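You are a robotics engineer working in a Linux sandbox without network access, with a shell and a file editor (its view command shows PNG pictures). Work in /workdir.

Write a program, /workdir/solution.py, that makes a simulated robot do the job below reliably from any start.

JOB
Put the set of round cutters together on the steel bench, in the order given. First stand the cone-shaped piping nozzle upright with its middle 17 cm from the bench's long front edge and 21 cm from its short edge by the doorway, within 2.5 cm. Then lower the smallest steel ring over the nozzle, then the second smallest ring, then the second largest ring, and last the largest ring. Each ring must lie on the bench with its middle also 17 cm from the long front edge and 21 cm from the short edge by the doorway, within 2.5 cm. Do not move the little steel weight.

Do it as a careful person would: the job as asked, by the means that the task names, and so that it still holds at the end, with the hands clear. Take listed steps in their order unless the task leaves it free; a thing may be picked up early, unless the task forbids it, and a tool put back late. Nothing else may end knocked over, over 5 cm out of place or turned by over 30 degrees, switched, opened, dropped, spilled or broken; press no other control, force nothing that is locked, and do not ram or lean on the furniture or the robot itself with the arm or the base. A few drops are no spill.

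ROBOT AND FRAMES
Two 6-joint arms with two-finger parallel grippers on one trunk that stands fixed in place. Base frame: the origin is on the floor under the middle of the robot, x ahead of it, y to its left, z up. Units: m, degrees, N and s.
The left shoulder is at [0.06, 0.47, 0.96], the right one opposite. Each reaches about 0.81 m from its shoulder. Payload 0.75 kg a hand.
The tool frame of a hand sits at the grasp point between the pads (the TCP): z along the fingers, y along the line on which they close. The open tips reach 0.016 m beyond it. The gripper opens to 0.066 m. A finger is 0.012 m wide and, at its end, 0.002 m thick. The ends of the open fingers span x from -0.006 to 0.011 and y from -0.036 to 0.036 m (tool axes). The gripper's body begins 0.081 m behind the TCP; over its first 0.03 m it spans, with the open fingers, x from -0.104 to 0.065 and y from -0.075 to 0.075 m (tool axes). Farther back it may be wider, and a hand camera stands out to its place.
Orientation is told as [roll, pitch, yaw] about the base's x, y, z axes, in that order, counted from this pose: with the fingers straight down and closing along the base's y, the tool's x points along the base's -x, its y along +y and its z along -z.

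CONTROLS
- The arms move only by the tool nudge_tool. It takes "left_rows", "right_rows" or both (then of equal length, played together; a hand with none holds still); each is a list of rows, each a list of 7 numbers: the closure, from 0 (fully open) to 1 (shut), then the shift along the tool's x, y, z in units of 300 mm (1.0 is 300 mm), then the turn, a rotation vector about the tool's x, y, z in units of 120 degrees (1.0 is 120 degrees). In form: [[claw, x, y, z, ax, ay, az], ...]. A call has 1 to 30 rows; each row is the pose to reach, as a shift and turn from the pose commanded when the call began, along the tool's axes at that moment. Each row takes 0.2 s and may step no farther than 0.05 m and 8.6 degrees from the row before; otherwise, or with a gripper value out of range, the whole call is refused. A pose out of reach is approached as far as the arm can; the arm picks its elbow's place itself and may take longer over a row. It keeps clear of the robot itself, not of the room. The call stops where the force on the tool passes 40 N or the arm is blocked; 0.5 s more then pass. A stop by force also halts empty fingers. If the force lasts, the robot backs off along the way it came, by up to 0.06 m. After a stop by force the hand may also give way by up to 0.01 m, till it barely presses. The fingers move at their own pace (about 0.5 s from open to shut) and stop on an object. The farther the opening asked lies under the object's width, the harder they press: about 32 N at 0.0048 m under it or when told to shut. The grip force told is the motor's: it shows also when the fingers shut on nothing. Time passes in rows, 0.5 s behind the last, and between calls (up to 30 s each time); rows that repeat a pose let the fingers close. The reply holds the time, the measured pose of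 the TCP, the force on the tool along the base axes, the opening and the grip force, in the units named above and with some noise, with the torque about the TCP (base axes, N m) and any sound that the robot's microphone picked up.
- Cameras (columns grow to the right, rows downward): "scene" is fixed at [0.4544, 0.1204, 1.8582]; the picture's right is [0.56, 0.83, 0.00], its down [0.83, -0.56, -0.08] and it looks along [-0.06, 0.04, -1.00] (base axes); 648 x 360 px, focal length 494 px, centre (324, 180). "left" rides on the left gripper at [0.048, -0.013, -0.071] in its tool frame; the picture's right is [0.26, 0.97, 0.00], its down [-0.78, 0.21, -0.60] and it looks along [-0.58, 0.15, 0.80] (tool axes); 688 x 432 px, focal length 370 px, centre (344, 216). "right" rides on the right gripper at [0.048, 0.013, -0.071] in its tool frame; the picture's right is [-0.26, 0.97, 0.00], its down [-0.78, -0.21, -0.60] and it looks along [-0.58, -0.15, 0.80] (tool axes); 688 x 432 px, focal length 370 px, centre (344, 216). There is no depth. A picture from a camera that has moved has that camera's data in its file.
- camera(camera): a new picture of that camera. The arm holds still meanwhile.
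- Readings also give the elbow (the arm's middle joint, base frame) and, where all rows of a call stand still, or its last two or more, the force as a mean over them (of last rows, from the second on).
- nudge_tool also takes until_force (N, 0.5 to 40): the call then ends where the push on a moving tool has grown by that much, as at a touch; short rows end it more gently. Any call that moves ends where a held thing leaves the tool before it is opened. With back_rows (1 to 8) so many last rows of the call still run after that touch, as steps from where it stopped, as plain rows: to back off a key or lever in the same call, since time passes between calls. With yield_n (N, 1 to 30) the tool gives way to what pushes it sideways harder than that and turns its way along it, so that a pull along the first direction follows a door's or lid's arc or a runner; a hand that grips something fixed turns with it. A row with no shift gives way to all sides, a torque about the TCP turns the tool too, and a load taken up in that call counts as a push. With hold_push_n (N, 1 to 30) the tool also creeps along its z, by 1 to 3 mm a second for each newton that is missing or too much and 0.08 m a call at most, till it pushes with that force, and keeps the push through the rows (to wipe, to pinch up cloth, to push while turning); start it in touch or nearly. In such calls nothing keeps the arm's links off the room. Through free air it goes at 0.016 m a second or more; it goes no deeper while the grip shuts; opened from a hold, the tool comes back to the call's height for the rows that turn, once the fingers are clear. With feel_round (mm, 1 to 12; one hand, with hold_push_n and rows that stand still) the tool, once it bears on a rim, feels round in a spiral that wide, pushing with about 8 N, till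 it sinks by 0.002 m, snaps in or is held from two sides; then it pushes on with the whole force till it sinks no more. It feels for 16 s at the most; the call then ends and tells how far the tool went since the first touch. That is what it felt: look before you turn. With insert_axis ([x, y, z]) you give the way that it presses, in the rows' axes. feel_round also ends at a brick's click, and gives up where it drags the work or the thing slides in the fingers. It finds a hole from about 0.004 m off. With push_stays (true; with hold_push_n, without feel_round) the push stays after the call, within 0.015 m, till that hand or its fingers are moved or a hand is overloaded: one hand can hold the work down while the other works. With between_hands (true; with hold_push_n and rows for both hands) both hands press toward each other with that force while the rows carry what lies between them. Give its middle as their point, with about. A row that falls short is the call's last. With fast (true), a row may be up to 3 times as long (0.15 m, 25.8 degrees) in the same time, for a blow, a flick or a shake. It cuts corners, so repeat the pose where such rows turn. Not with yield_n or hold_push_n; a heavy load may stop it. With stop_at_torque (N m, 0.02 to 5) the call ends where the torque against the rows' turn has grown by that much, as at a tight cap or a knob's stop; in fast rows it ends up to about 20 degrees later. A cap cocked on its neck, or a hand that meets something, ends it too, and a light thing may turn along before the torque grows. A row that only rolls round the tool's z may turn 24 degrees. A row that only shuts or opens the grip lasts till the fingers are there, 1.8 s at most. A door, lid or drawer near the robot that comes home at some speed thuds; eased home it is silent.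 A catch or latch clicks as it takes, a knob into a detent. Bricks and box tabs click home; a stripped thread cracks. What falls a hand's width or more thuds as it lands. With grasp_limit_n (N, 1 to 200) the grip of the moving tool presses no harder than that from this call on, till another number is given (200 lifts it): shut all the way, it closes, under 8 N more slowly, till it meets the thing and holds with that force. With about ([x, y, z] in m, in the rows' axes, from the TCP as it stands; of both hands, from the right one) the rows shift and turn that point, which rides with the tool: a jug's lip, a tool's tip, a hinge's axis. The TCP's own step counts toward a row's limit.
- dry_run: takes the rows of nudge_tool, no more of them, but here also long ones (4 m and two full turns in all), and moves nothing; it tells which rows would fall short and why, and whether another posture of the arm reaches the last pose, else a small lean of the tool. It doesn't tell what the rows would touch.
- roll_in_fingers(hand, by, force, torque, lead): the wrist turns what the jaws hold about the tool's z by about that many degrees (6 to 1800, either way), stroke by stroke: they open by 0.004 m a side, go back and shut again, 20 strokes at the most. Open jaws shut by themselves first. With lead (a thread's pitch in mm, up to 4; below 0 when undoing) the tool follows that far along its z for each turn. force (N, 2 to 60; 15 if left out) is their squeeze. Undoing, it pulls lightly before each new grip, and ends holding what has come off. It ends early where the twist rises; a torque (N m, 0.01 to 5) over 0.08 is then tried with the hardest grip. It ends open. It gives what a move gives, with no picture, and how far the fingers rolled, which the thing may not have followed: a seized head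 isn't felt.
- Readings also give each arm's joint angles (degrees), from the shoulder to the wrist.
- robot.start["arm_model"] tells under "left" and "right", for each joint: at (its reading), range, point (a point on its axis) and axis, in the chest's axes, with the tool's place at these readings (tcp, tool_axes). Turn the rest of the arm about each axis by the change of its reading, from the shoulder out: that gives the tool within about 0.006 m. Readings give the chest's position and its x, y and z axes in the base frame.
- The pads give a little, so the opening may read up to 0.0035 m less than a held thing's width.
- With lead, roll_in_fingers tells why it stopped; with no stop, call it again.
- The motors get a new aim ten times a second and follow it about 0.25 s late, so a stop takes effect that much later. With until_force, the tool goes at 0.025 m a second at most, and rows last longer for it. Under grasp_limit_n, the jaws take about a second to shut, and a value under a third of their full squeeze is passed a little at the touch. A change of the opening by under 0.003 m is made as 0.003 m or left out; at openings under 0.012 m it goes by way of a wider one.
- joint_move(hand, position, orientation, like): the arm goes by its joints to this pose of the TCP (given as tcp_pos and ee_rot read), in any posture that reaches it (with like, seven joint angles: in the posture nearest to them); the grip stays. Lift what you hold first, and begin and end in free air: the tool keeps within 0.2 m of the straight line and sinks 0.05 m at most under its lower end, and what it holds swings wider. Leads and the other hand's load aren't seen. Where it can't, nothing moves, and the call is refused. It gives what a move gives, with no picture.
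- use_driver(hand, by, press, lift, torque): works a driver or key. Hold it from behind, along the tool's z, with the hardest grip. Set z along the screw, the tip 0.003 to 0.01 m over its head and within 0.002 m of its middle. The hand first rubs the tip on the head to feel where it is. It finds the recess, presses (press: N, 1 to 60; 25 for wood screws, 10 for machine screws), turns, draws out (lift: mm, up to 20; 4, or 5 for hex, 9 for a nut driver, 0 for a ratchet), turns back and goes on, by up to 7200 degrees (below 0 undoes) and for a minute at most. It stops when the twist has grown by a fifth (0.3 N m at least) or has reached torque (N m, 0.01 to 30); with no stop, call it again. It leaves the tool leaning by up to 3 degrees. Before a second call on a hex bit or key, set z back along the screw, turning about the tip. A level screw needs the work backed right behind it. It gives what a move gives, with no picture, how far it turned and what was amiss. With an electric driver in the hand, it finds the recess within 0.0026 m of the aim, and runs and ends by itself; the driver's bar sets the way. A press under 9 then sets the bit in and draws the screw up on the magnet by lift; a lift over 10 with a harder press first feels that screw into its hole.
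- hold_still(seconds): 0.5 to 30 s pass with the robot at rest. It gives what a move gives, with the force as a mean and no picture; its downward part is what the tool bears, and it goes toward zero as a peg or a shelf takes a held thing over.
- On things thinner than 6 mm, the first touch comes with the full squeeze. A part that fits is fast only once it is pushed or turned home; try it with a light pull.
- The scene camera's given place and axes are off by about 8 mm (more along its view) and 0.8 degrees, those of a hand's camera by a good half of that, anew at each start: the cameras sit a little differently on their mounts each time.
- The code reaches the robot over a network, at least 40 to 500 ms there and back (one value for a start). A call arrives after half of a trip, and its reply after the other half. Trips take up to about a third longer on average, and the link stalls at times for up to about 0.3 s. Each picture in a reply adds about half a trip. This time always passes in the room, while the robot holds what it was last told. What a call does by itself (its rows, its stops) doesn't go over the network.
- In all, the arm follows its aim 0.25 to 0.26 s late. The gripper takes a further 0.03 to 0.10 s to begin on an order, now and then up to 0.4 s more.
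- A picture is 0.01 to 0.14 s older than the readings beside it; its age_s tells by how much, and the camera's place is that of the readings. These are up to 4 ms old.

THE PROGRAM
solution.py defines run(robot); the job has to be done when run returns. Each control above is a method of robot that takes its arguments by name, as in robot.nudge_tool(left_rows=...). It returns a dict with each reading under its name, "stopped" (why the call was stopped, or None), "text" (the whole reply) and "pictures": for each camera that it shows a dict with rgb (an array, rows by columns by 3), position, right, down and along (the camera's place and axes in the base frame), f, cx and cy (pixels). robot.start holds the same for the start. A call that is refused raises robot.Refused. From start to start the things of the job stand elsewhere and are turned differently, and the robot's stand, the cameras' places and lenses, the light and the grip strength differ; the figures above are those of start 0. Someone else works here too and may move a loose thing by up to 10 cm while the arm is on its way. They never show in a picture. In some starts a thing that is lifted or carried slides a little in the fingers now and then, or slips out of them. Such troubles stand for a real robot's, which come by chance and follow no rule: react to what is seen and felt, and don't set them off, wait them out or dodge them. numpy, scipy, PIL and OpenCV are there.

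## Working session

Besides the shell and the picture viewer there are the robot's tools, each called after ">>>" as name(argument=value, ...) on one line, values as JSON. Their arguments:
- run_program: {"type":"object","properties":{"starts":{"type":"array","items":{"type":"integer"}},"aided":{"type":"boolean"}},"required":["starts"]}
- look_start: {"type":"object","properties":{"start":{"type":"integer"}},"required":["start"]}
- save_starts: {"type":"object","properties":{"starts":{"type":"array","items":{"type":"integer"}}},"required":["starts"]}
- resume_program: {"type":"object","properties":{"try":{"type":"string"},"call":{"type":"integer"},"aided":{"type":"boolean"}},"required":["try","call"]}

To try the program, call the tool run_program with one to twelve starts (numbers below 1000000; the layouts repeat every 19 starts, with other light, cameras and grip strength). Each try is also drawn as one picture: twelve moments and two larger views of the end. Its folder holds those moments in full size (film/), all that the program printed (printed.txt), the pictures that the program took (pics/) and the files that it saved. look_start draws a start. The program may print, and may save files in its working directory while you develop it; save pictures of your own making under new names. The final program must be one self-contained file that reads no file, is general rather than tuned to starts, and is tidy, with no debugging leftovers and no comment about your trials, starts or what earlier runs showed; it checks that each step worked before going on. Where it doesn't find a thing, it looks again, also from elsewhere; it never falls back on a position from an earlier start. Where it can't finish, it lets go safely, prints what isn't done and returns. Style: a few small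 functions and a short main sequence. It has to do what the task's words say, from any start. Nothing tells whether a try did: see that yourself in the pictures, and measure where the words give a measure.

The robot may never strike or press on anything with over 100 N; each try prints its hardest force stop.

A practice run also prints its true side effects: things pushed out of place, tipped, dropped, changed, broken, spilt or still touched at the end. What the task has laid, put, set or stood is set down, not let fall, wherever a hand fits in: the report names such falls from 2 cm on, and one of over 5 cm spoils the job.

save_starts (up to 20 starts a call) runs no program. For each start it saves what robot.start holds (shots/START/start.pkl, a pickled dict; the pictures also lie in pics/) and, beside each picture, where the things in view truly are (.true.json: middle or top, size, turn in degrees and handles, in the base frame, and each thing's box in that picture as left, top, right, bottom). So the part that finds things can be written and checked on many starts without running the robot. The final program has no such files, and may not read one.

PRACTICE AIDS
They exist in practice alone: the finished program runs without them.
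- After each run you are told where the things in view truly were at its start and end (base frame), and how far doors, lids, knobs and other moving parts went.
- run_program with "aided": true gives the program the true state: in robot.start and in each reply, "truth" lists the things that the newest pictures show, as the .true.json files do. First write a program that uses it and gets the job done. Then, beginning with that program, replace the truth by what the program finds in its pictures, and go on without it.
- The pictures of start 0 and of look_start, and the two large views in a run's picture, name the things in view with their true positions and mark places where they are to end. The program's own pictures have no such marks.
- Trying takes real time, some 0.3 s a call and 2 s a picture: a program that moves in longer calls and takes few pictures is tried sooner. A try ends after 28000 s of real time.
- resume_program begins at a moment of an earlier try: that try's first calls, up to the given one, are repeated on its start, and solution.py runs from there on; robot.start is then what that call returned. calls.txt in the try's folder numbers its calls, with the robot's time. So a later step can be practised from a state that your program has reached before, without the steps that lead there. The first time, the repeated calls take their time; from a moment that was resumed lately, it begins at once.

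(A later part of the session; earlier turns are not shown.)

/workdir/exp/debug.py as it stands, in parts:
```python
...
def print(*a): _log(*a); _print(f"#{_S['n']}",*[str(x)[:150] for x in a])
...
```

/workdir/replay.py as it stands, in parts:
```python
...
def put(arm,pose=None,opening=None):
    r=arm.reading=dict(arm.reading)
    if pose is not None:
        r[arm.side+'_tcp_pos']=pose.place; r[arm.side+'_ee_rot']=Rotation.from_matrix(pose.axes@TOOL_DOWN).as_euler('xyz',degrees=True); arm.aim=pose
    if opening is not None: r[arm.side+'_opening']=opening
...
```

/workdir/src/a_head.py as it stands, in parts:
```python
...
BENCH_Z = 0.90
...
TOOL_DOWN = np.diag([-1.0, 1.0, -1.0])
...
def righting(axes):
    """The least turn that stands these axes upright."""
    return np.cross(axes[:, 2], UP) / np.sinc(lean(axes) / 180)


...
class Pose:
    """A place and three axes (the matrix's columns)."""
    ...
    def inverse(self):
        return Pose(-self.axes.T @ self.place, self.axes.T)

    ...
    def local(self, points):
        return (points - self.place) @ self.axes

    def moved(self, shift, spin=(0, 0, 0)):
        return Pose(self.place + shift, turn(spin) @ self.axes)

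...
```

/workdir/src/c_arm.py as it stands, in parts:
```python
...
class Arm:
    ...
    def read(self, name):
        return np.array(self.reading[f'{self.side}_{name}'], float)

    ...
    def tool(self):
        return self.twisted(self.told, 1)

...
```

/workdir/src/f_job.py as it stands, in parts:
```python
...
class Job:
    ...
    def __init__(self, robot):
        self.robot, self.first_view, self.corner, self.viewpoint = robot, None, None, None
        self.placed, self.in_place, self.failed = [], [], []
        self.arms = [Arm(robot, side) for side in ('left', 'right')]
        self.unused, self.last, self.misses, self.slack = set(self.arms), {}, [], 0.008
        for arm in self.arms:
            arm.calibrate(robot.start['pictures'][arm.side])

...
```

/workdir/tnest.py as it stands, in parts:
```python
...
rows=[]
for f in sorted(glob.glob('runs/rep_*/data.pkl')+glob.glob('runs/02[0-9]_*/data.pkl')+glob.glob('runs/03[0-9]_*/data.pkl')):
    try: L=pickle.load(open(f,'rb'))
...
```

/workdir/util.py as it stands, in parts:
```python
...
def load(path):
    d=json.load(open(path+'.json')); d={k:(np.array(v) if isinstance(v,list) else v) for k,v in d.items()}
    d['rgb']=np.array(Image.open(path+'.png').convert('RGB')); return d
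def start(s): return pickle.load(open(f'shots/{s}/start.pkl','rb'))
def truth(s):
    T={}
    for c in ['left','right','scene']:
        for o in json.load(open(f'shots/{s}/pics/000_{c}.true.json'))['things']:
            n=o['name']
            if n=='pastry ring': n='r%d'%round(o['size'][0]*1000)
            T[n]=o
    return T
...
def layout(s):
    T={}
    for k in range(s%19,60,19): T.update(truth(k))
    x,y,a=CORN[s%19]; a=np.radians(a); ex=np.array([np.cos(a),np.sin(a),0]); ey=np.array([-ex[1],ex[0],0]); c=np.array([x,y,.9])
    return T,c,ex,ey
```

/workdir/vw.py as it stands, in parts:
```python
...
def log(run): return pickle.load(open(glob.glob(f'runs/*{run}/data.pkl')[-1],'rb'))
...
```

```bash
cd /workdir; sed -n 80,92p runs/046_start90/calls.txt | cut -c1-400; ls runs/046_start90; grep -vE "is_false_nozzle|seek|is_false_ring" runs/046_start90/log.txt | cut -c1-170 | sed -n 168,330p
```

```text
80 254.0 s nudge_tool
81 257.8 s nudge_tool
82 257.9 s camera
83 266.0 s camera
84 282.6 s nudge_tool
85 282.7 s camera
86 292.6 s nudge_tool
87 292.8 s camera
88 304.4 s nudge_tool
89 304.5 s camera
90 314.9 s nudge_tool
91 319.9 s nudge_tool
92 320.0 s camera
calls.txt
data.pkl
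film
film.png
joints.pkl
log.txt
pics
printed.txt
solution.py
 #139 r let_go z39 err [-1.1 -0.6 -0.3] 0.5 F [25 -4 -3] o61.5
 #141 r confirm z86 err [-0.2 -0.8  0.5] 0.4 F [ 6 -2  7] o66.0
 #143 l park z190 err [-37.4  17.   44.7] 0.4 F [ 4 -2 -6] o66.0
 #144 r park z190 err [-2.5 -1.   3.9] 0.9 F [8 2 5] o66.0
SURVEY goal [501.  -36.3] nest off [1.  2.3] {'64': [410, -118], '74': [322, -76], '54': [428, -24]} [[736, -50]] new [] t 1432 call 145
PLAN 54 mm  l -40/0 s3.0
    [428. -24. 900.] [502. -34.] offset [18.2 11.5  4.3] twist [-0.5 -1.6  0. ]
 #146 l inspect z108 err [-36.6 -17.9  38.6] 0.9 F [-16   0  -4] o66.0
   pic28 54 mm ring sup 0.63 share 1.00 d [-11.1  -5.8  -0.3] [-1.7  0.   0. ] lean 2 inspect
 #148 l read_nest z106 err [-34.8  -8.6  41.8] 0.4 F [-19   0  -4] o66.0
   pic29 Nest44 sup 0.61 share 1.00 d [ 1.9  0.9 -0.2] [ 0.2 -0.1  0. ] lean 0 read_nest
   pic29 nozzle sup 0.55 share 0.91 d [-2.  -1.4  0. ] [  0.1   0.2 -36.4] lean 0 read_nest
 #151 l take z61 err [-34.8 -12.2  44.6] 0.6 F [-14   0  -1] o66.0
 #152 l take z50 err [-33.8  -6.3  43.3] 1.1 F [-15  -2   0] o66.0
 #153 l take z50 err [-33.2  -5.6  43.1] 1.1 F [-14  -2   0] o66.0
 #154 l take z50 err [-32.   -5.   43.6] 1.2 F [-15  -2  -1] o66.0
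 #155 l take z50 err [-32.5  -5.4  42.7] 1.2 F [-13  -2   0] o66.0
 #157 l let_go z130 err [-35.8  -5.7  47.8] 0.7 F [15  1  2] o66.0
Trouble: something is in the way of the left hand
 #159 l park z190 err [-35.7  18.1  47.9] 0.5 F [ 8 -2  7] o66.0
SURVEY goal [501.  -36.3] nest off [1.  2.3] {'64': [410, -118], '54': [428, -24], '74': [322, -76]} [[736, -50]] new [] t 1509 call 160
PLAN 54 mm  l -40/0 s3.4
    [428. -24. 900.] [502. -34.] offset [ 9.1 10.8  2.2] twist [ 0.6 -0.3  0. ]
 #162 l inspect z105 err [-34.3 -18.8  39.3] 0.6 F [-15   1  -2] o66.0
   pic30 54 mm ring sup 0.60 share 1.00 d [-0.6 -0.5  0. ] [ 0.2 -0.1 -0. ] lean 0 inspect
 #164 l read_nest z105 err [-34.   -7.6  40.4] 0.4 F [-18   1  -4] o66.0
   pic31 Nest44 sup 0.67 share 1.00 d [ 0.3  0.2 -0.5] [-0.1 -0.   0. ] lean 0 read_nest
   pic31 nozzle sup 0.60 share 0.92 d [-2.  -1.6  0. ] [  0.   -0.1 -35.5] lean 0 read_nest
 #167 l take z61 err [-38.1 -11.8  43.2] 0.7 F [-15   0  -1] o66.0
 #168 l take z50 err [-33.5  -6.8  42.3] 1.1 F [-15  -2   0] o66.0
 #169 l take z50 err [-32.7  -7.7  43.5] 0.9 F [-16  -2  -1] o66.0
 #170 l take z50 err [-32.9  -6.   44.3] 0.9 F [-14  -1   0] o66.0
 #171 l take z50 err [-30.6  -5.3  45. ] 1.2 F [-16  -2  -3] o66.0
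 #173 l let_go z133 err [-36.4  -7.   47.6] 0.8 F [14 -2  1] o66.0
Trouble: something is in the way of the left hand
 #175 l park z190 err [-36.2  17.9  46.9] 0.5 F [ 8 -1  8] o66.0
SURVEY goal [501.  -36.3] nest off [1.  2.3] {'64': [410, -118], '74': [322, -76], '54': [428, -24]} [[736, -50]] new [] t 1592 call 176
Trouble: the 54 mm ring is out of reach
 #177 l park z190 err [-33.4  13.9  38.4] 1.0 F [-1  3  5] o66.0
SURVEY goal [501.  -36.3] nest off [1.  2.3] {'64': [410, -118], '74': [322, -76], '54': [428, -24]} [[736, -50]] new [] t 1616 call 178
PLAN 54 mm  r -40/0 s6.5
    [ 312. -298.  900.] [502. -34.] offset [  1.4  15.9 -17.2] twist [ 6.8 -1.3  0. ]
 #179 r inspect z86 err [ 1.2  0.8 -1.6] 0.4 F [14  8 -1] o66.0
   pic32 54 mm ring sup 0.32 share 0.70 d [-18.3 -46.4  13.5] [-2.2 -1.   0. ] lean 2 inspect
Trouble: the 54 mm ring is not where it seemed to be
 #181 l park z190 err [-33.6  12.7  38.8] 1.2 F [2 3 7] o66.0
 #182 r park z190 err [-0.7  0.2  2.7] 0.8 F [8 2 7] o66.0
SURVEY goal [501.  -36.3] nest off [1.  2.3] {'64': [410, -118], '54': [428, -24], '74': [322, -76]} [[736, -50]] new [] t 1691 call 183
PLAN 54 mm  r +55/0 s19.9 ASIDE
    [ 732. -182.  900.] [ 566. -124.] offset [  1.4  15.9 -17.2] twist [ 6.8 -1.3  0. ]
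 #184 r inspect z68 err [-1.7  0.5 -6.4] 0.9 F [-20   0   0] o66.0
   pic33 54 mm ring sup 0.00 share 0.00 d [-44.7  -1.9 -37.6] [2.3 1.2 0. ] lean 3 inspect
 #186 r inspect z81 err [ 0.4  0.5 -1.3] 0.2 F [-16   2   0] o66.0
   pic34 54 mm ring sup 0.00 share 0.00 d [-46.6  -1.2 -44.7] [-0.5  2.9  0. ] lean 3 inspect
Trouble: the 54 mm ring is not where it seemed to be
 #188 l park z190 err [-33.2  12.4  39.2] 1.2 F [ 0 -1  6] o66.0
 #189 r park z190 err [-0.8 -0.9  1.6] 1.0 F [10  2  5] o66.0
SURVEY goal [501.  -36.3] nest off [1.  2.3] {'64': [410, -118], '54': [428, -24], '74': [322, -76]} [[736, -50]] new [] t 1800 call 190
PLAN 54 mm  l -40/0 s4.2
    [428. -24. 900.] [502. -34.] offset [ 8.6 10.1  1.8] twist [ 0.4 -0.4  0. ]
 #191 l inspect z105 err [-34.8 -16.4  39.6] 0.7 F [-16   0  -3] o66.0
   pic35 54 mm ring sup 0.67 share 1.00 d [-1.4 -0.8  0.9] [0.1 0.  0. ] lean 0 inspect
 #193 l read_nest z106 err [-34.2  -8.3  41.3] 0.4 F [-9  1  0] o66.0
   pic36 Nest44 sup 0.64 share 1.00 d [ 1.6  1.  -0.8] [ 0.1 -0.  -0. ] lean 0 read_nest
   pic36 nozzle sup 0.58 share 0.91 d [-2.1 -1.4  0. ] [  0.    0.1 -36.6] lean 0 read_nest
 #196 l take z62 err [-36.2 -12.4  46.4] 1.0 F [-15   0  -1] o66.0
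 #197 l take z50 err [-33.6  -6.1  44.8] 1.1 F [-14  -2   0] o66.0
 #198 l take z50 err [-33.   -5.4  43.9] 1.4 F [-16  -2  -1] o66.0
 #199 l take z50 err [-32.3  -5.   44.9] 1.1 F [-16  -2   0] o66.0
 #200 l take z50 err [-33.1  -3.6  44.9] 0.9 F [-15  -2  -1] o66.0
 #202 l let_go z133 err [-35.9  -4.2  48.2] 0.7 F [13  0 -1] o66.0
Trouble: something is in the way of the left hand
 #204 l park z190 err [-37.2  19.6  48.5] 0.4 F [8 4 7] o66.0
SURVEY goal [501.  -36.3] nest off [1.  2.3] {'64': [410, -118], '54': [428, -24], '74': [322, -76]} [[736, -50]] new [] t 1885 call 205
Trouble: the 54 mm ring is out of reach
 #206 l park z190 err [-35.   14.9  40.2] 0.8 F [-2  2  6] o66.0
SURVEY goal [501.  -36.3] nest off [1.  2.3] {'64': [410, -118], '74': [322, -76], '54': [428, -24]} [[736, -50]] new [] t 1913 call 207
PLAN 54 mm  r -40/0 s6.5
    [ 314. -294.  900.] [502. -34.] offset [  1.4  15.9 -17.2] twist [ 6.8 -1.3  0. ]
 #208 r inspect z86 err [ 0.4  0.4 -1.2] 0.5 F [15  7  0] o66.0
   pic37 54 mm ring sup 0.32 share 0.70 d [-18.8 -49.9   8. ] [-3.7 -1.1 -0. ] lean 4 inspect
Trouble: the 54 mm ring is not where it seemed to be
 #210 l park z190 err [-34.3  13.6  38.9] 1.1 F [0 2 7] o66.0
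 #211 r park z190 err [-0.9  0.1  3.2] 0.9 F [7 3 6] o66.0
SURVEY goal [501.  -36.3] nest off [1.  2.3] {'64': [410, -118], '54': [428, -24], '74': [322, -76]} [[736, -50]] new [] t 2004 call 212
PLAN 54 mm  r +55/0 s20.3 ASIDE
    [ 732. -180.  900.] [ 596. -154.] offset [  1.4  15.9 -17.2] twist [ 6.8 -1.3  0. ]
 #213 r inspect z68 err [-1.8  1.3 -6.3] 0.7 F [-20  -1   0] o66.0
   pic38 54 mm ring sup 0.00 share 0.00 d [-41.4   8.8 -39.1] [-1.   0.8 -0. ] lean 1 inspect
 #215 r inspect z81 err [-0.2  0.2  1.9] 0.1 F [-16  -1   2] o66.0
   pic39 54 mm ring sup 0.00 share 0.00 d [-42.7   1.4 -43.7] [1.2 0.2 0. ] lean 1 inspect
Trouble: the 54 mm ring is not where it seemed to be
 #217 l park z190 err [-33.8  13.4  40.5] 1.1 F [-2  3  6] o66.0
 #218 r park z190 err [-1.3 -0.9  2.5] 0.8 F [9 2 6] o66.0
SURVEY goal [501.  -36.3] nest off [1.  2.3] {'64': [410, -118], '74': [322, -76], '54': [428, -24]} [[736, -50]] new [] t 2124 call 219
PLAN 54 mm  r -30/0 s4.7
    [428. -24. 900.] [502. -34.] offset [  1.4  15.9 -17.2] twist [ 6.8 -1.3  0. ]
 #221 r inspect z91 err [ 0.3  0.7 -5.2] 0.8 F [-10  -1   0] o66.0
   pic40 54 mm ring sup 0.67 share 1.00 d [12.6  3.9 25.8] [ 0.7 -1.4 -0. ] lean 2 inspect
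 #223 r inspect z131 err [ 0.3  2.8 -1. ] 0.3 F [30  5  7] o66.0
   pic41 54 mm ring sup 0.67 share 1.00 d [13.6  4.3 26.7] [ 1.  -1.6  0. ] lean 2 inspect
Trouble: the 54 mm ring is not where it seemed to be
 #225 l park z190 err [-33.6  13.5  37.4] 1.4 F [2 3 7] o66.0
 #227 r park z190 err [-1.9 -0.3  3.1] 0.7 F [9 2 7] o66.0
SURVEY goal [501.  -36.3] nest off [1.  2.3] {'64': [410, -118], '54': [428, -24], '74': [322, -76]} [[736, -50]] new [] t 2248 call 228
PLAN 54 mm  r +35/0 s6.5 ASIDE
    [506.6 -25.1 900. ] [ 566. -124.] offset [  1.4  15.9 -17.2] twist [ 6.8 -1.3  0. ]
 #229 r inspect z68 err [ 1.3  0.9 -7.8] 0.6 F [-17  -2  -1] o66.0
   pic42 54 mm ring sup 0.67 share 1.00 d [35.6 10.6  5.9] [-0.1 -0.9 -0. ] lean 1 inspect
PLAN 54 mm  r +40/0 s2.7 ASIDE
    [541.  -14.2 904.4] [ 566. -124.] offset [  1.4  15.9 -17.2] twist [ 7.5 -0.7  0. ]
 #231 r inspect z68 err [-3.  -1.6 -0.3] 0.2 F [-19  -2   0] o66.0
   pic43 54 mm ring sup 0.66 share 1.00 d [-4.4 -1.4  1.7] [ 0.  -0.2 -0. ] lean 0 inspect
 #234 r take z52 err [-1.5 -0.6 -2.3] 0.4 F [-22  -2  -1] o66.0
 #235 r take z41 err [0.5 0.3 1.5] 0.2 F [-21  -2  -2] o66.0
   pic44 54 mm ring sup 0.63 share 0.81 d [-9.6 -9.9  4.4] [ 0.2 -0.2 -0. ] lean 0 sight_again
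 #237 r take z22 err [-0.9  0.6 -0.8] 0.4 F [-3  0  4] o66.0
 #239 r take z76 err [-1.8 -0.7 -0.9] 0.4 F [ -2  -1 -10] o37.7
 #240 r set_down z66 err [2.  0.8 2.9] 0.6 F [24  1  1] o37.7
   pic45 54 mm ring sup 0.59 share 0.67 d [-1.1 -5.5  5.9] [-0.1  1.1  0. ] lean 0 check
   pic45 54 mm ring sup 0.60 share 0.67 d [-1.  -5.6  5.6] [-0.7  1.4  0. ] lean 1 check
 #242 r set_down z20 err [-2.3 -0.  -1.6] 0.6 F [4 0 5] o37.7
 #243 r set_down z20 err [ 0.2  0.4 -0.8] 0.4 F [-18   0   0] o37.7
 #244 r sink z14 err [ 0.4 -0.2  0.6] 0.2 F [ 4 -1  6] o37.7
 #245 r sink z10 err [1.5 0.3 4.3] 0.6 F [5 1 9] o37.7
 #247 r let_go z51 err [-1.6  0.6  1.2] 0.2 F [20  1 -2] o65.8
 #249 l park z190 err [-34.6  11.9  37.6] 1.5 F [1 2 6] o66.0
 #250 r park z190 err [-1.6  0.2  3.6] 1.0 F [9 2 7] o65.8
SURVEY goal [501.  -36.3] nest off [7.  6.3] {'64': [410, -118], '74': [322, -76], '54': [428, -24]} [[736, -50]] new [[544, -118]] t 2412 call 251
PLAN 54 mm  r -30/0 s3.7
    [ 544. -118.  900.] [508. -30.] offset [  1.4  15.9 -17.2] twist [ 7.6 -0.5  0. ]
 #253 r inspect z91 err [-1.1  0.4 -4.9] 0.7 F [-17  -1  -2] o65.8
   pic46 54 mm ring sup 0.56 share 1.00 d [ 20.   -9.9 -10.9] [1.6 3.3 0. ] lean 4 inspect
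PLAN 54 mm  r -30/0 s3.9
    [ 570.5 -131.1  900. ] [508. -30.] offset [  1.4  15.9 -25.5] twist [ 4.4 -2.2  0. ]
 #255 r inspect z82 err [-1.3 -0.2 -0.4] 0.2 F [-21  -1  -4] o65.8
   pic47 54 mm ring sup 0.62 share 1.00 d [-8.6 -1.1 -5. ] [-4.2 -2.4  0. ] lean 5 inspect
 #257 r read_nest z78 err [-1.4 -0.3 -0.4] 0.3 F [-30  -4  -5] o65.8
   pic48 Nest44 sup 0.03 share 0.35 d [67.5 -7.8  0.6] [0. 0. 0.] lean 0 read_nest
 #259 r read_nest z119 err [-0.4 -0.4  0.1] 0.3 F [-15  -2  -1] o65.8
   pic49 Nest44 sup 0.29 share 0.40 d [-60.6  67.6   4.8] [-0.2 -0.2 -0. ] lean 0 read_nest
Trouble: the 44 mm ring is not in its place
 #261 l park z190 err [-34.4  14.3  38. ] 1.4 F [2 2 7] o66.0
 #263 r park z190 err [-0.3  1.2  1.3] 0.6 F [10  3  7] o65.8
SURVEY goal [501.  -36.3] nest off [-1.   0.3] {'44': [548, -134], '64': [410, -118], '74': [322, -76], '54': [428, -24]} [[736, -50]] new [] t 2532 call 264
PLAN 44 mm  r -30/0 s5.9
    [ 548. -134.  900.] [500. -36.] offset [  1.4  15.9 -30. ] twist [ 9.2 -2.6  0. ]
 #266 r inspect z78 err [-1.5 -0.1 -5.3] 0.8 F [-19  -1  -3] o65.8
   pic50 44 mm ring sup 0.63 share 1.00 d [12.2  7.9 33.8] [ 3.1 -0.9  0. ] lean 3 inspect
 #268 r inspect z119 err [-1.3  0.4 -0. ] 0.1 F [-20  -2  -5] o65.8
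   pic51 44 mm ring sup 0.64 share 1.00 d [12.5  8.4 35.1] [ 3.2 -0.9 -0. ] lean 3 inspect
Trouble: the 44 mm ring is not where it seemed to be
 #270 l park z190 err [-34.1  14.1  38.6] 1.2 F [-1  2  6] o66.0
 #272 r park z190 err [-0.5 -0.5  4.4] 0.8 F [10  3  6] o65.8
SURVEY goal [501.  -36.3] nest off [-1.   0.3] {'44': [548, -134], '64': [410, -118], '74': [322, -76], '54': [428, -24]} [[736, -50]] new [] t 2685 call 273
PLAN 44 mm  r +35/0 s3.0 ASIDE
    [508. -30. 900.] [356.  26.] offset [  1.4  15.9 -30. ] twist [ 9.2 -2.6  0. ]
 #274 r inspect z55 err [-2.5  2.2 -5.5] 0.6 F [-19  -3  -1] o65.8
   pic52 44 mm ring sup 0.48 share 0.75 d [ 0.2 45.1  9.9] [-0.6  0.5 -0. ] lean 1 inspect
PLAN 44 mm  l -35/0 s10.6
    [508.9  15.8 911.3] [500. -36.] offset [ 8.8 10.   1.9] twist [ 0.3 -0.5  0. ]
 #277 l inspect z108 err [-37.   -9.   36.4] 0.5 F [-20   0  -4] o66.0
   pic53 44 mm ring sup 0.68 share 0.70 d [-75.3 -24.9  26.3] [-2.6  1.3  0. ] lean 3 inspect
```

```bash
cd /workdir; cat util.py; sed -n 1,60p offs.py; ls runs | tr '\n' ' '
```

```text
import json,pickle,numpy as np,cv2
from PIL import Image
def load(path):
    d=json.load(open(path+'.json')); d={k:(np.array(v) if isinstance(v,list) else v) for k,v in d.items()}
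    d['rgb']=np.array(Image.open(path+'.png').convert('RGB')); return d
def start(s): return pickle.load(open(f'shots/{s}/start.pkl','rb'))
def truth(s):
    T={}
    for c in ['left','right','scene']:
        for o in json.load(open(f'shots/{s}/pics/000_{c}.true.json'))['things']:
            n=o['name']
            if n=='pastry ring': n='r%d'%round(o['size'][0]*1000)
            T[n]=o
    return T
def proj(p,X):
    d=np.asarray(X)-p['position']; z=d@p['along']
    return np.stack([p['cx']+p['f']*(d@p['right'])/z,p['cy']+p['f']*(d@p['down'])/z],-1)
def back(p,uv,z):
    uv=np.asarray(uv,float); r=p['along']+((uv[...,0:1]-p['cx'])*p['right']+(uv[...,1:2]-p['cy'])*p['down'])/p['f']
    return p['position']+r*((z-p['position'][2])/r[...,2:3])
def save(path,im,s=1):
    if s!=1: im=cv2.resize(im,None,fx=s,fy=s,interpolation=cv2.INTER_CUBIC)
    Image.fromarray(im).save(path)
def top(p,x0,x1,y0,y1,z,res):
    xs=np.arange(x1,x0,-res); ys=np.arange(y1,y0,-res)
    X=np.stack(np.meshgrid(xs,ys,indexing='ij')+(np.full((len(xs),len(ys)),z),),-1)
    uv=(proj(p,X)-0.5).astype(np.float32)
    return cv2.remap(p['rgb'],uv[...,0],uv[...,1],cv2.INTER_CUBIC)
def corner_of(b):
    a=np.radians(b['yaw']); ex=np.array([np.cos(a),np.sin(a)]); ey=np.array([-ex[1],ex[0]])
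    c=np.array(b['top'][:2])-.4*ex-.77*ey; return c,ey,ex
CORN={0:(.212,.141,-45),1:(.212,.141,-45),2:(.25,.1,-90),3:(.177,.176,-45),4:(.25,.1,-90),5:(.318,-.106,-45),6:(.3,.15,-90),7:(.177,.106,-45),8:(.212,.141,-45),9:(.2,-.05,-90),10:(.248,.106,-45),11:(.283,.071,-45),12:(.212,.141,-45),13:(.2,-.1,-90),14:(.3,.15,-90),15:(.3,.05,0),16:(.283,.141,-45),17:(.248,.106,-45),18:(.283,.141,-45)}
def layout(s):
    T={}
    for k in range(s%19,60,19): T.update(truth(k))
    x,y,a=CORN[s%19]; a=np.radians(a); ex=np.array([np.cos(a),np.sin(a),0]); ey=np.array([-ex[1],ex[0],0]); c=np.array([x,y,.9])
    return T,c,ex,ey
import pickle,numpy as np,sys
from util import *
from lib0 import *
class Rb: pass
rows=[]
for s in (0,5,14):
    logs,P=pickle.load(open(f'runs/005_start{s}/data.pkl','rb'))
    rb=Rb(); rb.start=start(s)
    for h,log in zip(('left','right'),logs):
        A=Arm(rb,h); prev=None
        for l in log:
            A.r=l['r']; q=A.ik(*A.pose()); qc=A.ik(l['cp'],l['cR'])
            if prev is not None: rows.append((s,h[0],np.linalg.norm(A.pose()[0][:2]-A.sh[:2]),q,q-prev,q-qc))
            prev=q
for j,name in ((1,'shoulder'),(3,'elbow'),(5,'wrist'),(0,'waist')):
    for sg in(1,-1):
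        L=sorted([(r[2],r[5][j],r[4][j],r[0]) for r in rows if r[4][j]*sg>1])
        print(name,sg,' '.join('%.2f:%.1f'%(a,b) for a,b,c,d in L))
ims=[]
for s in (0,5,14):
    logs,P=pickle.load(open(f'runs/005_start{s}/data.pkl','rb'))
    ims.append([p['rgb'] for p in P])
save('pics/a.png',np.vstack([np.hstack([ims[0][i],ims[0][i+1]]) for i in (1,3,7,9)]))
save('pics/b.png',np.vstack([np.hstack([ims[k][i],ims[k][i+1]]) for k,i in ((1,1),(1,3),(2,1),(2,3))]))
002_start1 003_start0 004_start0 005_start0 005_start14 005_start5 006_start0 009_start13 009_start14 009_start2 009_start23 009_start42 009_start43 009_start44 009_start47 009_start49 009_start5 009_start52 009_start6 010_start0 011_start0 011_start19 012_start0 012_start19 013_start0 013_start19 014_start0 015_start1 015_start11 015_start4 015_start9 016_start0 016_start11 017_start0 017_start10 017_start2 017_start9 018_start14 018_start2 018_start5 018_start6 019_start2 019_start9 020_start1 020_start3 020_start4 020_start7 021_start11 021_start12 021_start13 021_start15 021_start16 021_start17 021_start18 021_start8 022_start11 023_start11 024_start11 025_start11 026_start11 026_start20 026_start21 026_start24 026_start25 026_start28 027_start11 028_start11 029_start11 030_start11 031_start11 032_start11 033_start24 034_start22 034_start26 034_start27 034_start29 034_start31 034_start32 035_start31 035_start33 035_start34 035_start35 035_start36 036_start60 036_start61 036_start62 036_start63 036_start64 036_start65 036_start66 036_start67 036_start68 036_start69 036_start70 036_start71 037_start71 037_start72 037_start73 037_start74 037_start75 037_start76 037_start77 037_start78 037_start79 037_start80 037_start81 037_start82 038_start73 038_start82 039_start24 039_start33 039_start43 039_start52 040_start43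 041_start43 042_start83 042_start84 042_start85 042_start86 042_start87 042_start88 042_start89 042_start90 042_start91 042_start92 042_start93 042_start94 046_start85 046_start90 046_start91 046_start93 rep_036_start60 rep_036_start61 rep_036_start62 rep_036_start63 rep_036_start64 rep_036_start65 rep_036_start66 rep_036_start67 rep_036_start68 rep_036_start69 rep_036_start70 rep_036_start71 rep_037_start72 rep_037_start73 rep_037_start74 rep_037_start75 rep_037_start76 rep_037_start77 rep_037_start78 rep_037_start79 rep_037_start80 rep_037_start82 rep_042_start83 rep_042_start84 rep_042_start85 rep_042_start86 rep_042_start87 rep_042_start88 rep_042_start89 rep_042_start90 rep_042_start91 rep_042_start92 rep_042_start93 rep_042_start94 
```

```bash
cd /workdir; export OMP_NUM_THREADS=1 OPENBLAS_NUM_THREADS=1; cat > tpiv.py <<'E'
import sys,pickle,os,re
sys.argv=['x']
from vw import *
import util
def cam(p): return Pose(p['position'],Rotation.from_matrix(np.array([p[k] for k in('right','down','along')],float).T).as_matrix())
rows=[]
for f in sorted(glob.glob('runs/rep_*/data.pkl')+glob.glob('runs/02[0-9]_*/data.pkl')+glob.glob('runs/03[0-9]_*/data.pkl')+glob.glob('runs/046_*/data.pkl')):
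    run=f.split('/')[1].replace('rep_',''); s=int(run.split('start')[1])
    try: L=pickle.load(open(f,'rb')); ST=util.start(s)
    except Exception as e: continue
    T=util.layout(s)[0]; 
    try: T.update(util.truth(s))
    except Exception: pass
    T0=util.truth(s)
    js=[x for x in sorted(glob.glob(f'runs/{run}/pics/*.json')) if not x.endswith('true.json') and 'scene' not in x and '/000_' not in x]
    for i,d in enumerate(L):
        if i>=len(js) or d['side'] not in js[i]: break
        fits=[x for x in d['fits'] if x['by']=='inspect' and isinstance(x['shape'],str) and 'ring' in x['shape'] and x['support']>.6 and x['share']>.6]
        if not fits: continue
        x=fits[0]; key='r'+x['shape'][:2]
        if key not in T0: continue
        true=np.r_[T0[key]['centre'][:2],BENCH_Z]
        side=d['side']; p={k:np.array(v) for k,v in json.load(open(js[i])).items()}
        t0=Pose(ST[side+'_tcp_pos'],Rotation.from_euler('xyz',ST[side+'_ee_rot'],degrees=True).as_matrix()@TOOL_DOWN)
        told=cam(p)@cam(ST['pictures'][side]).inverse()@t0; tool=Pose(*d['tool'])
        if np.linalg.norm(told.place-tool.place)>.002: continue
        ih=tool.inverse()@Pose(*x['pose']); e=righting((told@ih).axes)
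        lev=told.moved(0,e)@ih; r=true-lev.place
        if np.linalg.norm(r)>.045 or np.linalg.norm(e)>.25: continue
        rows.append((run,s,side,i,key,told.place,told.axes,e,r))
pickle.dump(rows,open('/tmp/piv.pkl','wb'))
R=np.array([r[8] for r in rows])*1000; X=np.array([np.cross(r[7],r[6][:,2]) for r in rows])*1000
print(len(rows),'rms',np.sqrt((R**2).mean(0)).round(1),'mean',R.mean(0).round(1))
for nm,c in (('xy',[0,1]),('z',[2])):
    k=(X[:,c]*R[:,c]).sum()/(X[:,c]**2).sum(); print(nm,'pivot',k.round(3),'rms',np.sqrt(((R-k*X)[:,c]**2).mean(0)).round(1))
for k in (0,.05,.1,.15,.2):
    Q=R-k*X; groups={}
    for r,q in zip(rows,Q): groups.setdefault((r[0],r[2]),[]).append(q)
    D=np.vstack([np.diff(g,axis=0) for g in groups.values() if len(g)>1])
    print(k,'abs',np.sqrt((Q**2).mean(0)).round(1),np.abs(Q).max(0).round(0),'step',np.sqrt((D**2).mean(0)).round(1),np.abs(D).max(0).round(0))
for r,q,x in zip(rows,R,X):
    if r[1]==90 or abs(q[2])>12: print(r[0],r[2],r[3],r[4],np.degrees(r[7]).round(1),q.round(0),(x*.2).round(0))
E
time python tpiv.py
```

```text
231 rms [5.2 6.7 3.6] mean [-0.1 -1.  -1.7]
xy pivot -0.021 rms [5.1 6.7]
z pivot 0.23 rms [2.2]
0 abs [5.2 6.7 3.6] [35. 31. 13.] step [6.5 5.9 2.1] [39. 35. 13.]
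0.05 abs [5.9 6.8 3.2] [36. 34. 11.] step [6.4 6.  1.6] [39. 36. 10.]
0.1 abs [7.  7.3 2.8] [38. 36.  8.] step [6.4 6.1 1.2] [38. 36.  6.]
0.15 abs [8.3 8.  2.5] [39. 38.  5.] step [6.5 6.4 0.9] [38. 37.  5.]
0.2 abs [9.8 9.  2.3] [41. 40.  5.] step [6.6 6.7 1. ] [37. 38.  5.]
046_start90 left 28 r54 [ 0.1 -0.6  0. ] [ 3. -0. -3.] [2. 0. 0.]
046_start90 left 30 r54 [-0.1 -0.5  0. ] [ 1.  0. -2.] [ 1. -0.  1.]
046_start90 left 35 r54 [-0.2 -0.5  0. ] [ 3.  1. -3.] [ 1. -1.  1.]
036_start71 right 19 r64 [ 6.6  2.2 -0. ] [ 6. -1. 13.] [-7. 20. 11.]
real	0m7.612s
user	0m2.682s
sys	0m1.764s
```

```bash
cd /workdir; export OMP_NUM_THREADS=1 OPENBLAS_NUM_THREADS=1; python - <<'E'
s=open('tpiv.py').read()
s=s.replace("if np.linalg.norm(told.place-tool.place)>.002: continue","if np.linalg.norm(told.place-tool.place)>.002: print('skip drift',run,i,side,((told.place-tool.place)*1000).round(1)); continue")
s=s.replace("if np.linalg.norm(r)>.045 or np.linalg.norm(e)>.25: continue","if np.linalg.norm(r)>.045 or np.linalg.norm(e)>.25: print('skip far',run,i,side,key,(r*1000).round(),np.degrees(e).round(1)); continue")
s=s.replace("if key not in T0: continue","if key not in T0: T0[key]=T[key]")
open('tpiv.py','w').write(s)
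E
python tpiv.py | tail -n 70
```

```text
skip far 034_start31 34 left r44 [214.  16. -25.] [ 5.3  4.1 -0. ]
skip far 034_start31 37 left r44 [205.  11. -26.] [ 5.8  1.8 -0. ]
skip far 034_start31 38 left r44 [201.  44. -32.] [-2.2  1.8  0. ]
skip far 034_start31 40 left r44 [221.  32. -23.] [-0.7  4.4  0. ]
skip far 034_start32 39 right r44 [102.  49.  -6.] [ 4. -2.  0.]
skip far 034_start32 58 right r64 [57. 69. -2.] [-0.3 -1.5  0. ]
skip far 035_start31 9 left r44 [ 61. -87.  -1.] [ 2.  0. -0.]
skip far 035_start31 37 left r64 [ -3. -62.  -2.] [ 1.9  0.3 -0. ]
skip drift 035_start33 3 right [ 1.4 -2.6  0.8]
skip far 035_start33 9 right r44 [154. 140.   9.] [-81.3  21.2   0. ]
skip far 035_start33 10 right r44 [156. 146.   8.] [-81.   21.6   0. ]
skip far 035_start33 16 right r44 [153. 142.  10.] [-81.1  21.7   0. ]
skip far 035_start33 17 right r44 [152. 143.   8.] [-80.9  22.1   0. ]
skip far 035_start33 23 right r44 [161. 153.  26.] [-81.6  21.4   0. ]
skip far 035_start33 24 right r44 [158. 148.  23.] [-81.5  21.2   0. ]
skip drift 035_start33 40 right [ 1.9 -0.3  0.7]
skip drift 035_start33 48 right [ 2.  -0.9  0.6]
skip far 035_start35 6 left r44 [-51. -58.  -3.] [ 4.2  0.3 -0. ]
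skip far 035_start35 18 left r54 [-93.  13.  -6.] [ 3.9 -1.3  0. ]
skip far 035_start35 40 left r74 [-90. -34.  -4.] [ 4.2 -1.3  0. ]
skip far 035_start36 8 left r44 [  91.   81. -113.] [-82.2 -41.3   0. ]
skip far 035_start36 12 left r44 [258. 173.  23.] [-80.5  42.1   0. ]
skip far 035_start36 18 left r44 [139. -31. -61.] [ 78.  -48.4   0. ]
skip far 035_start36 21 left r44 [125.   2.   3.] [-0.5 -4.   0. ]
skip drift 038_start82 6 right [ 2.1 -0.9  0.6]
skip far 038_start82 7 right r44 [-46. -86.  -2.] [-0.9 -2.3  0. ]
skip far 038_start82 8 right r44 [-49. -79.   8.] [-1.4 -2.2  0. ]
skip drift 038_start82 11 right [ 2.4 -0.7  0.2]
skip drift 038_start82 19 right [ 2.  -1.2  0.6]
skip drift 038_start82 27 right [1.9 0.6 1. ]
skip drift 038_start82 35 right [2.  0.2 0.7]
skip drift 046_start85 3 right [ 1.4 -2.5 -0.1]
skip drift 046_start90 10 right [-0.8  3.  -0.6]
skip drift 046_start90 11 right [-0.7  3.3 -0.7]
skip drift 046_start90 20 right [-1.6  2.7 -0.8]
skip drift 046_start90 40 right [ 0.   3.  -0.9]
skip drift 046_start90 41 right [ 0.   2.9 -0.7]
skip far 046_start90 42 right r54 [-107.  -17.   13.] [ 5.5  5.1 -0. ]
skip far 046_start90 43 right r54 [-101.  -15.   11.] [ 5.6  5.2 -0. ]
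skip drift 046_start90 47 right [-1.2  3.  -0.3]
skip drift 046_start90 50 right [-1.2  3.2 -0.5]
skip drift 046_start90 51 right [-1.1  2.8 -0.6]
skip far 046_start90 53 left r44 [ 218. -129.  -36.] [ 2.5 -1.9  0. ]
skip far 036_start61 6 right r44 [ -8. -80.  -6.] [-0.6  1.7  0. ]
skip far 036_start62 9 right r44 [ 97. 213.  -5.] [-1.2 -1.9  0. ]
skip far 036_start62 23 right r54 [-62. 175.  -4.] [-1.3 -1.8  0. ]
skip far 036_start62 31 right r64 [ 76. -88.  -3.] [-0.7 -2.1  0. ]
skip far 036_start63 18 right r54 [ 62. -53.   0.] [-0.  -2.4  0. ]
skip far 036_start68 19 left r64 [ 36. -57.   1.] [-0.9 -0.6  0. ]
skip far 036_start68 20 left r64 [ 36. -57.   1.] [-0.8 -0.7  0. ]
skip far 036_start69 6 left r44 [-65.  62.  -3.] [ 1.1 -0.1  0. ]
skip far 036_start70 14 right r54 [-86. -34.  -0.] [ 1.9 -0.7  0. ]
skip far 037_start76 14 left r54 [ 55. -62.  -3.] [ 2.3 -1.   0. ]
skip far 037_start82 39 right r74 [-16. -81.  -0.] [ 0.6 -2.4  0. ]
skip far 042_start85 3 right r44 [ 32. -33.   1.] [-1.1 -2.1  0. ]
skip far 042_start85 4 right r44 [ 54. -53.  -0.] [-1.3 -2.   0. ]
skip far 042_start85 5 right r44 [ 54. -55.  -1.] [-0.3 -2.   0. ]
skip far 042_start85 43 right r74 [-158.   53.   11.] [-3.4 14.6  0. ]
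231 rms [5.2 6.7 3.6] mean [-0.1 -1.  -1.7]
xy pivot -0.021 rms [5.1 6.7]
z pivot 0.23 rms [2.2]
0 abs [5.2 6.7 3.6] [35. 31. 13.] step [6.5 5.9 2.1] [39. 35. 13.]
0.05 abs [5.9 6.8 3.2] [36. 34. 11.] step [6.4 6.  1.6] [39. 36. 10.]
0.1 abs [7.  7.3 2.8] [38. 36.  8.] step [6.4 6.1 1.2] [38. 36.  6.]
0.15 abs [8.3 8.  2.5] [39. 38.  5.] step [6.5 6.4 0.9] [38. 37.  5.]
0.2 abs [9.8 9.  2.3] [41. 40.  5.] step [6.6 6.7 1. ] [37. 38.  5.]
046_start90 left 28 r54 [ 0.1 -0.6  0. ] [ 3. -0. -3.] [2. 0. 0.]
046_start90 left 30 r54 [-0.1 -0.5  0. ] [ 1.  0. -2.] [ 1. -0.  1.]
046_start90 left 35 r54 [-0.2 -0.5  0. ] [ 3.  1. -3.] [ 1. -1.  1.]
036_start71 right 19 r64 [ 6.6  2.2 -0. ] [ 6. -1. 13.] [-7. 20. 11.]
```

```bash
cd /workdir; export OMP_NUM_THREADS=1 OPENBLAS_NUM_THREADS=1; cat runs/046_start90/pics/000_right.json; echo; cat shots/90/pics/000_right.json; echo; cat > tdr.py <<'E'
import sys,pickle,os,re
run=sys.argv[1]; sys.argv=['x']
from vw import *
import util
def cam(p): return Pose(p['position'],Rotation.from_matrix(np.array([p[k] for k in('right','down','along')],float).T).as_matrix())
s=int(run.split('start')[1]); ST=util.start(s); L=log(run)
js=[x for x in sorted(glob.glob(f'runs/{run}/pics/*.json')) if not x.endswith('true.json') and 'scene' not in x and '/000_' not in x]
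for side in('left','right'):
    t0=Pose(ST[side+'_tcp_pos'],Rotation.from_euler('xyz',ST[side+'_ee_rot'],degrees=True).as_matrix()@TOOL_DOWN)
    print(side,'start: tcp in cam',(cam(ST['pictures'][side]).local(t0.place)*1000).round(1),ST[side+'_tcp_pos'],ST[side+'_ee_rot'])
    for i,d in enumerate(L[:30]):
        if d['side']==side:
            p={k:np.array(v) for k,v in json.load(open(js[i])).items()}
            print('  ',i,(cam(p).local(d['tool'][0])*1000).round(1),(Pose(*d['camera']).local(d['tool'][0])*1000).round(1))
E
python tdr.py 046_start90
```

```text
{"position": [0.218, -0.1012, 1.1643], "right": [0.2529, 0.9674, -0.0116], "down": [0.7783, -0.1963, 0.5965], "along": [0.5748, -0.1599, -0.8026], "f": 370.3, "cx": 344.0, "cy": 216.0, "age_s": 0.032}
{"position": [0.218, -0.1012, 1.1643], "right": [0.2529, 0.9674, -0.0116], "down": [0.7783, -0.1963, 0.5965], "along": [0.5748, -0.1599, -0.8026], "f": 370.3, "cx": 344.0, "cy": 216.0, "age_s": 0.032}Traceback (most recent call last):
  File "/workdir/tdr.py", line 6, in <module>
    s=int(run.split('start')[1]); ST=util.start(s); L=log(run)
          ^^^^^^^^^
AttributeError: 'function' object has no attribute 'split'
```

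```bash
cd /workdir; export OMP_NUM_THREADS=1 OPENBLAS_NUM_THREADS=1; sed -i 's/^run=sys.argv\[1\]/RUN=sys.argv[1]/; s/run.split/RUN.split/; s/log(run)/log(RUN)/; s/{run}/{RUN}/' tdr.py; python tdr.py 046_start90;  python tdr.py 046_start85 | head -8
```

```text
left start: tcp in cam [ 0.5 -2.2 87. ] [0.3472, 0.6955, 1.0767] [-1.2, 1.8, 0.0]
   0 [ 0.4 -2.5 86.8] [-5.8 -0.9 76.8]
   1 [ 0.5 -2.5 86.8] [-5.7 -0.9 76.8]
   2 [ 0.3 -2.4 86.8] [-5.9 -0.8 76.9]
   13 [ 0.6 -2.7 86. ] [-5.6 -1.1 76.1]
   14 [ 0.5 -2.6 86.9] [-5.7 -1.  77. ]
   15 [ 0.5 -2.3 86.8] [-5.8 -0.7 76.8]
   16 [ 0.5 -2.6 86.5] [-5.8 -1.  76.5]
   19 [ 0.7 -2.6 86.4] [-5.5 -1.  76.4]
   28 [-0.6 -2.2 87. ] [-6.8 -0.6 77. ]
   29 [-0.4 -2.2 87. ] [-6.7 -0.6 77. ]
right start: tcp in cam [-1.6 -2.  87.4] [0.2663, -0.1163, 1.093] [-0.6, 0.2, 0.2]
   3 [-0.8 -2.4 85.3] [ 0.5 -0.6 76.9]
   4 [-1.2 -2.6 86.1] [ 0.  -0.8 77.8]
   5 [-1.5 -2.4 85.7] [-0.2 -0.6 77.4]
   6 [-0.2 -2.8 85.4] [ 1.  -1.1 77.1]
   7 [-0.6 -2.6 85.3] [ 0.6 -0.9 76.9]
   8 [-0.5 -3.  85.1] [ 0.8 -1.3 76.7]
   9 [-0.6 -2.7 85.1] [ 0.6 -1.  76.8]
   10 [ 1.4 -2.9 86.8] [ 2.6 -1.1 78.5]
   11 [ 1.7 -2.8 86.6] [ 3.  -1.1 78.3]
   12 [-1.5 -2.5 87. ] [-0.2 -0.8 78.6]
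   17 [ 1.5 -2.2 86.5] [ 2.7 -0.5 78.2]
   18 [ 1.4 -2.3 86.8] [ 2.7 -0.5 78.5]
   20 [ 1.5 -1.6 86.4] [ 2.8  0.1 78. ]
   21 [ 0.3 -0.9 86.7] [ 1.6  0.9 78.4]
   22 [ 1.3 -1.7 86.9] [ 2.5 -0.  78.5]
   23 [ 0.6 -1.1 86.8] [ 1.9  0.6 78.4]
   24 [ 0.4 -0.7 87.1] [ 1.7  1.  78.7]
   25 [ 0.6 -0.9 86.9] [ 1.9  0.8 78.5]
   26 [ 0.5 -1.1 86.8] [ 1.7  0.6 78.4]
   27 [ 0.4 -1.  86.6] [ 1.6  0.7 78.3]
left start: tcp in cam [-0.1 -2.9 86.5] [0.3967, 0.4702, 1.1329] [0.1, 0.6, 0.2]
right start: tcp in cam [ 1.1 -1.6 86.3] [0.3056, -0.3832, 1.138] [-0.1, 0.5, 0.1]
   0 [ 1.3 -0.8 86.8] [-0.2 -6.7 95.8]
   1 [ 0.9 -1.1 86.8] [-0.6 -7.1 95.8]
   2 [ 1.4 -0.9 86.9] [-0.2 -6.8 95.9]
   3 [-1.3 -0.1 86.9] [-2.8 -6.  95.8]
   4 [-0.8  0.6 87. ] [-2.4 -5.3 95.9]
   5 [-1.1 -0.1 87.3] [-2.6 -6.  96.3]
```

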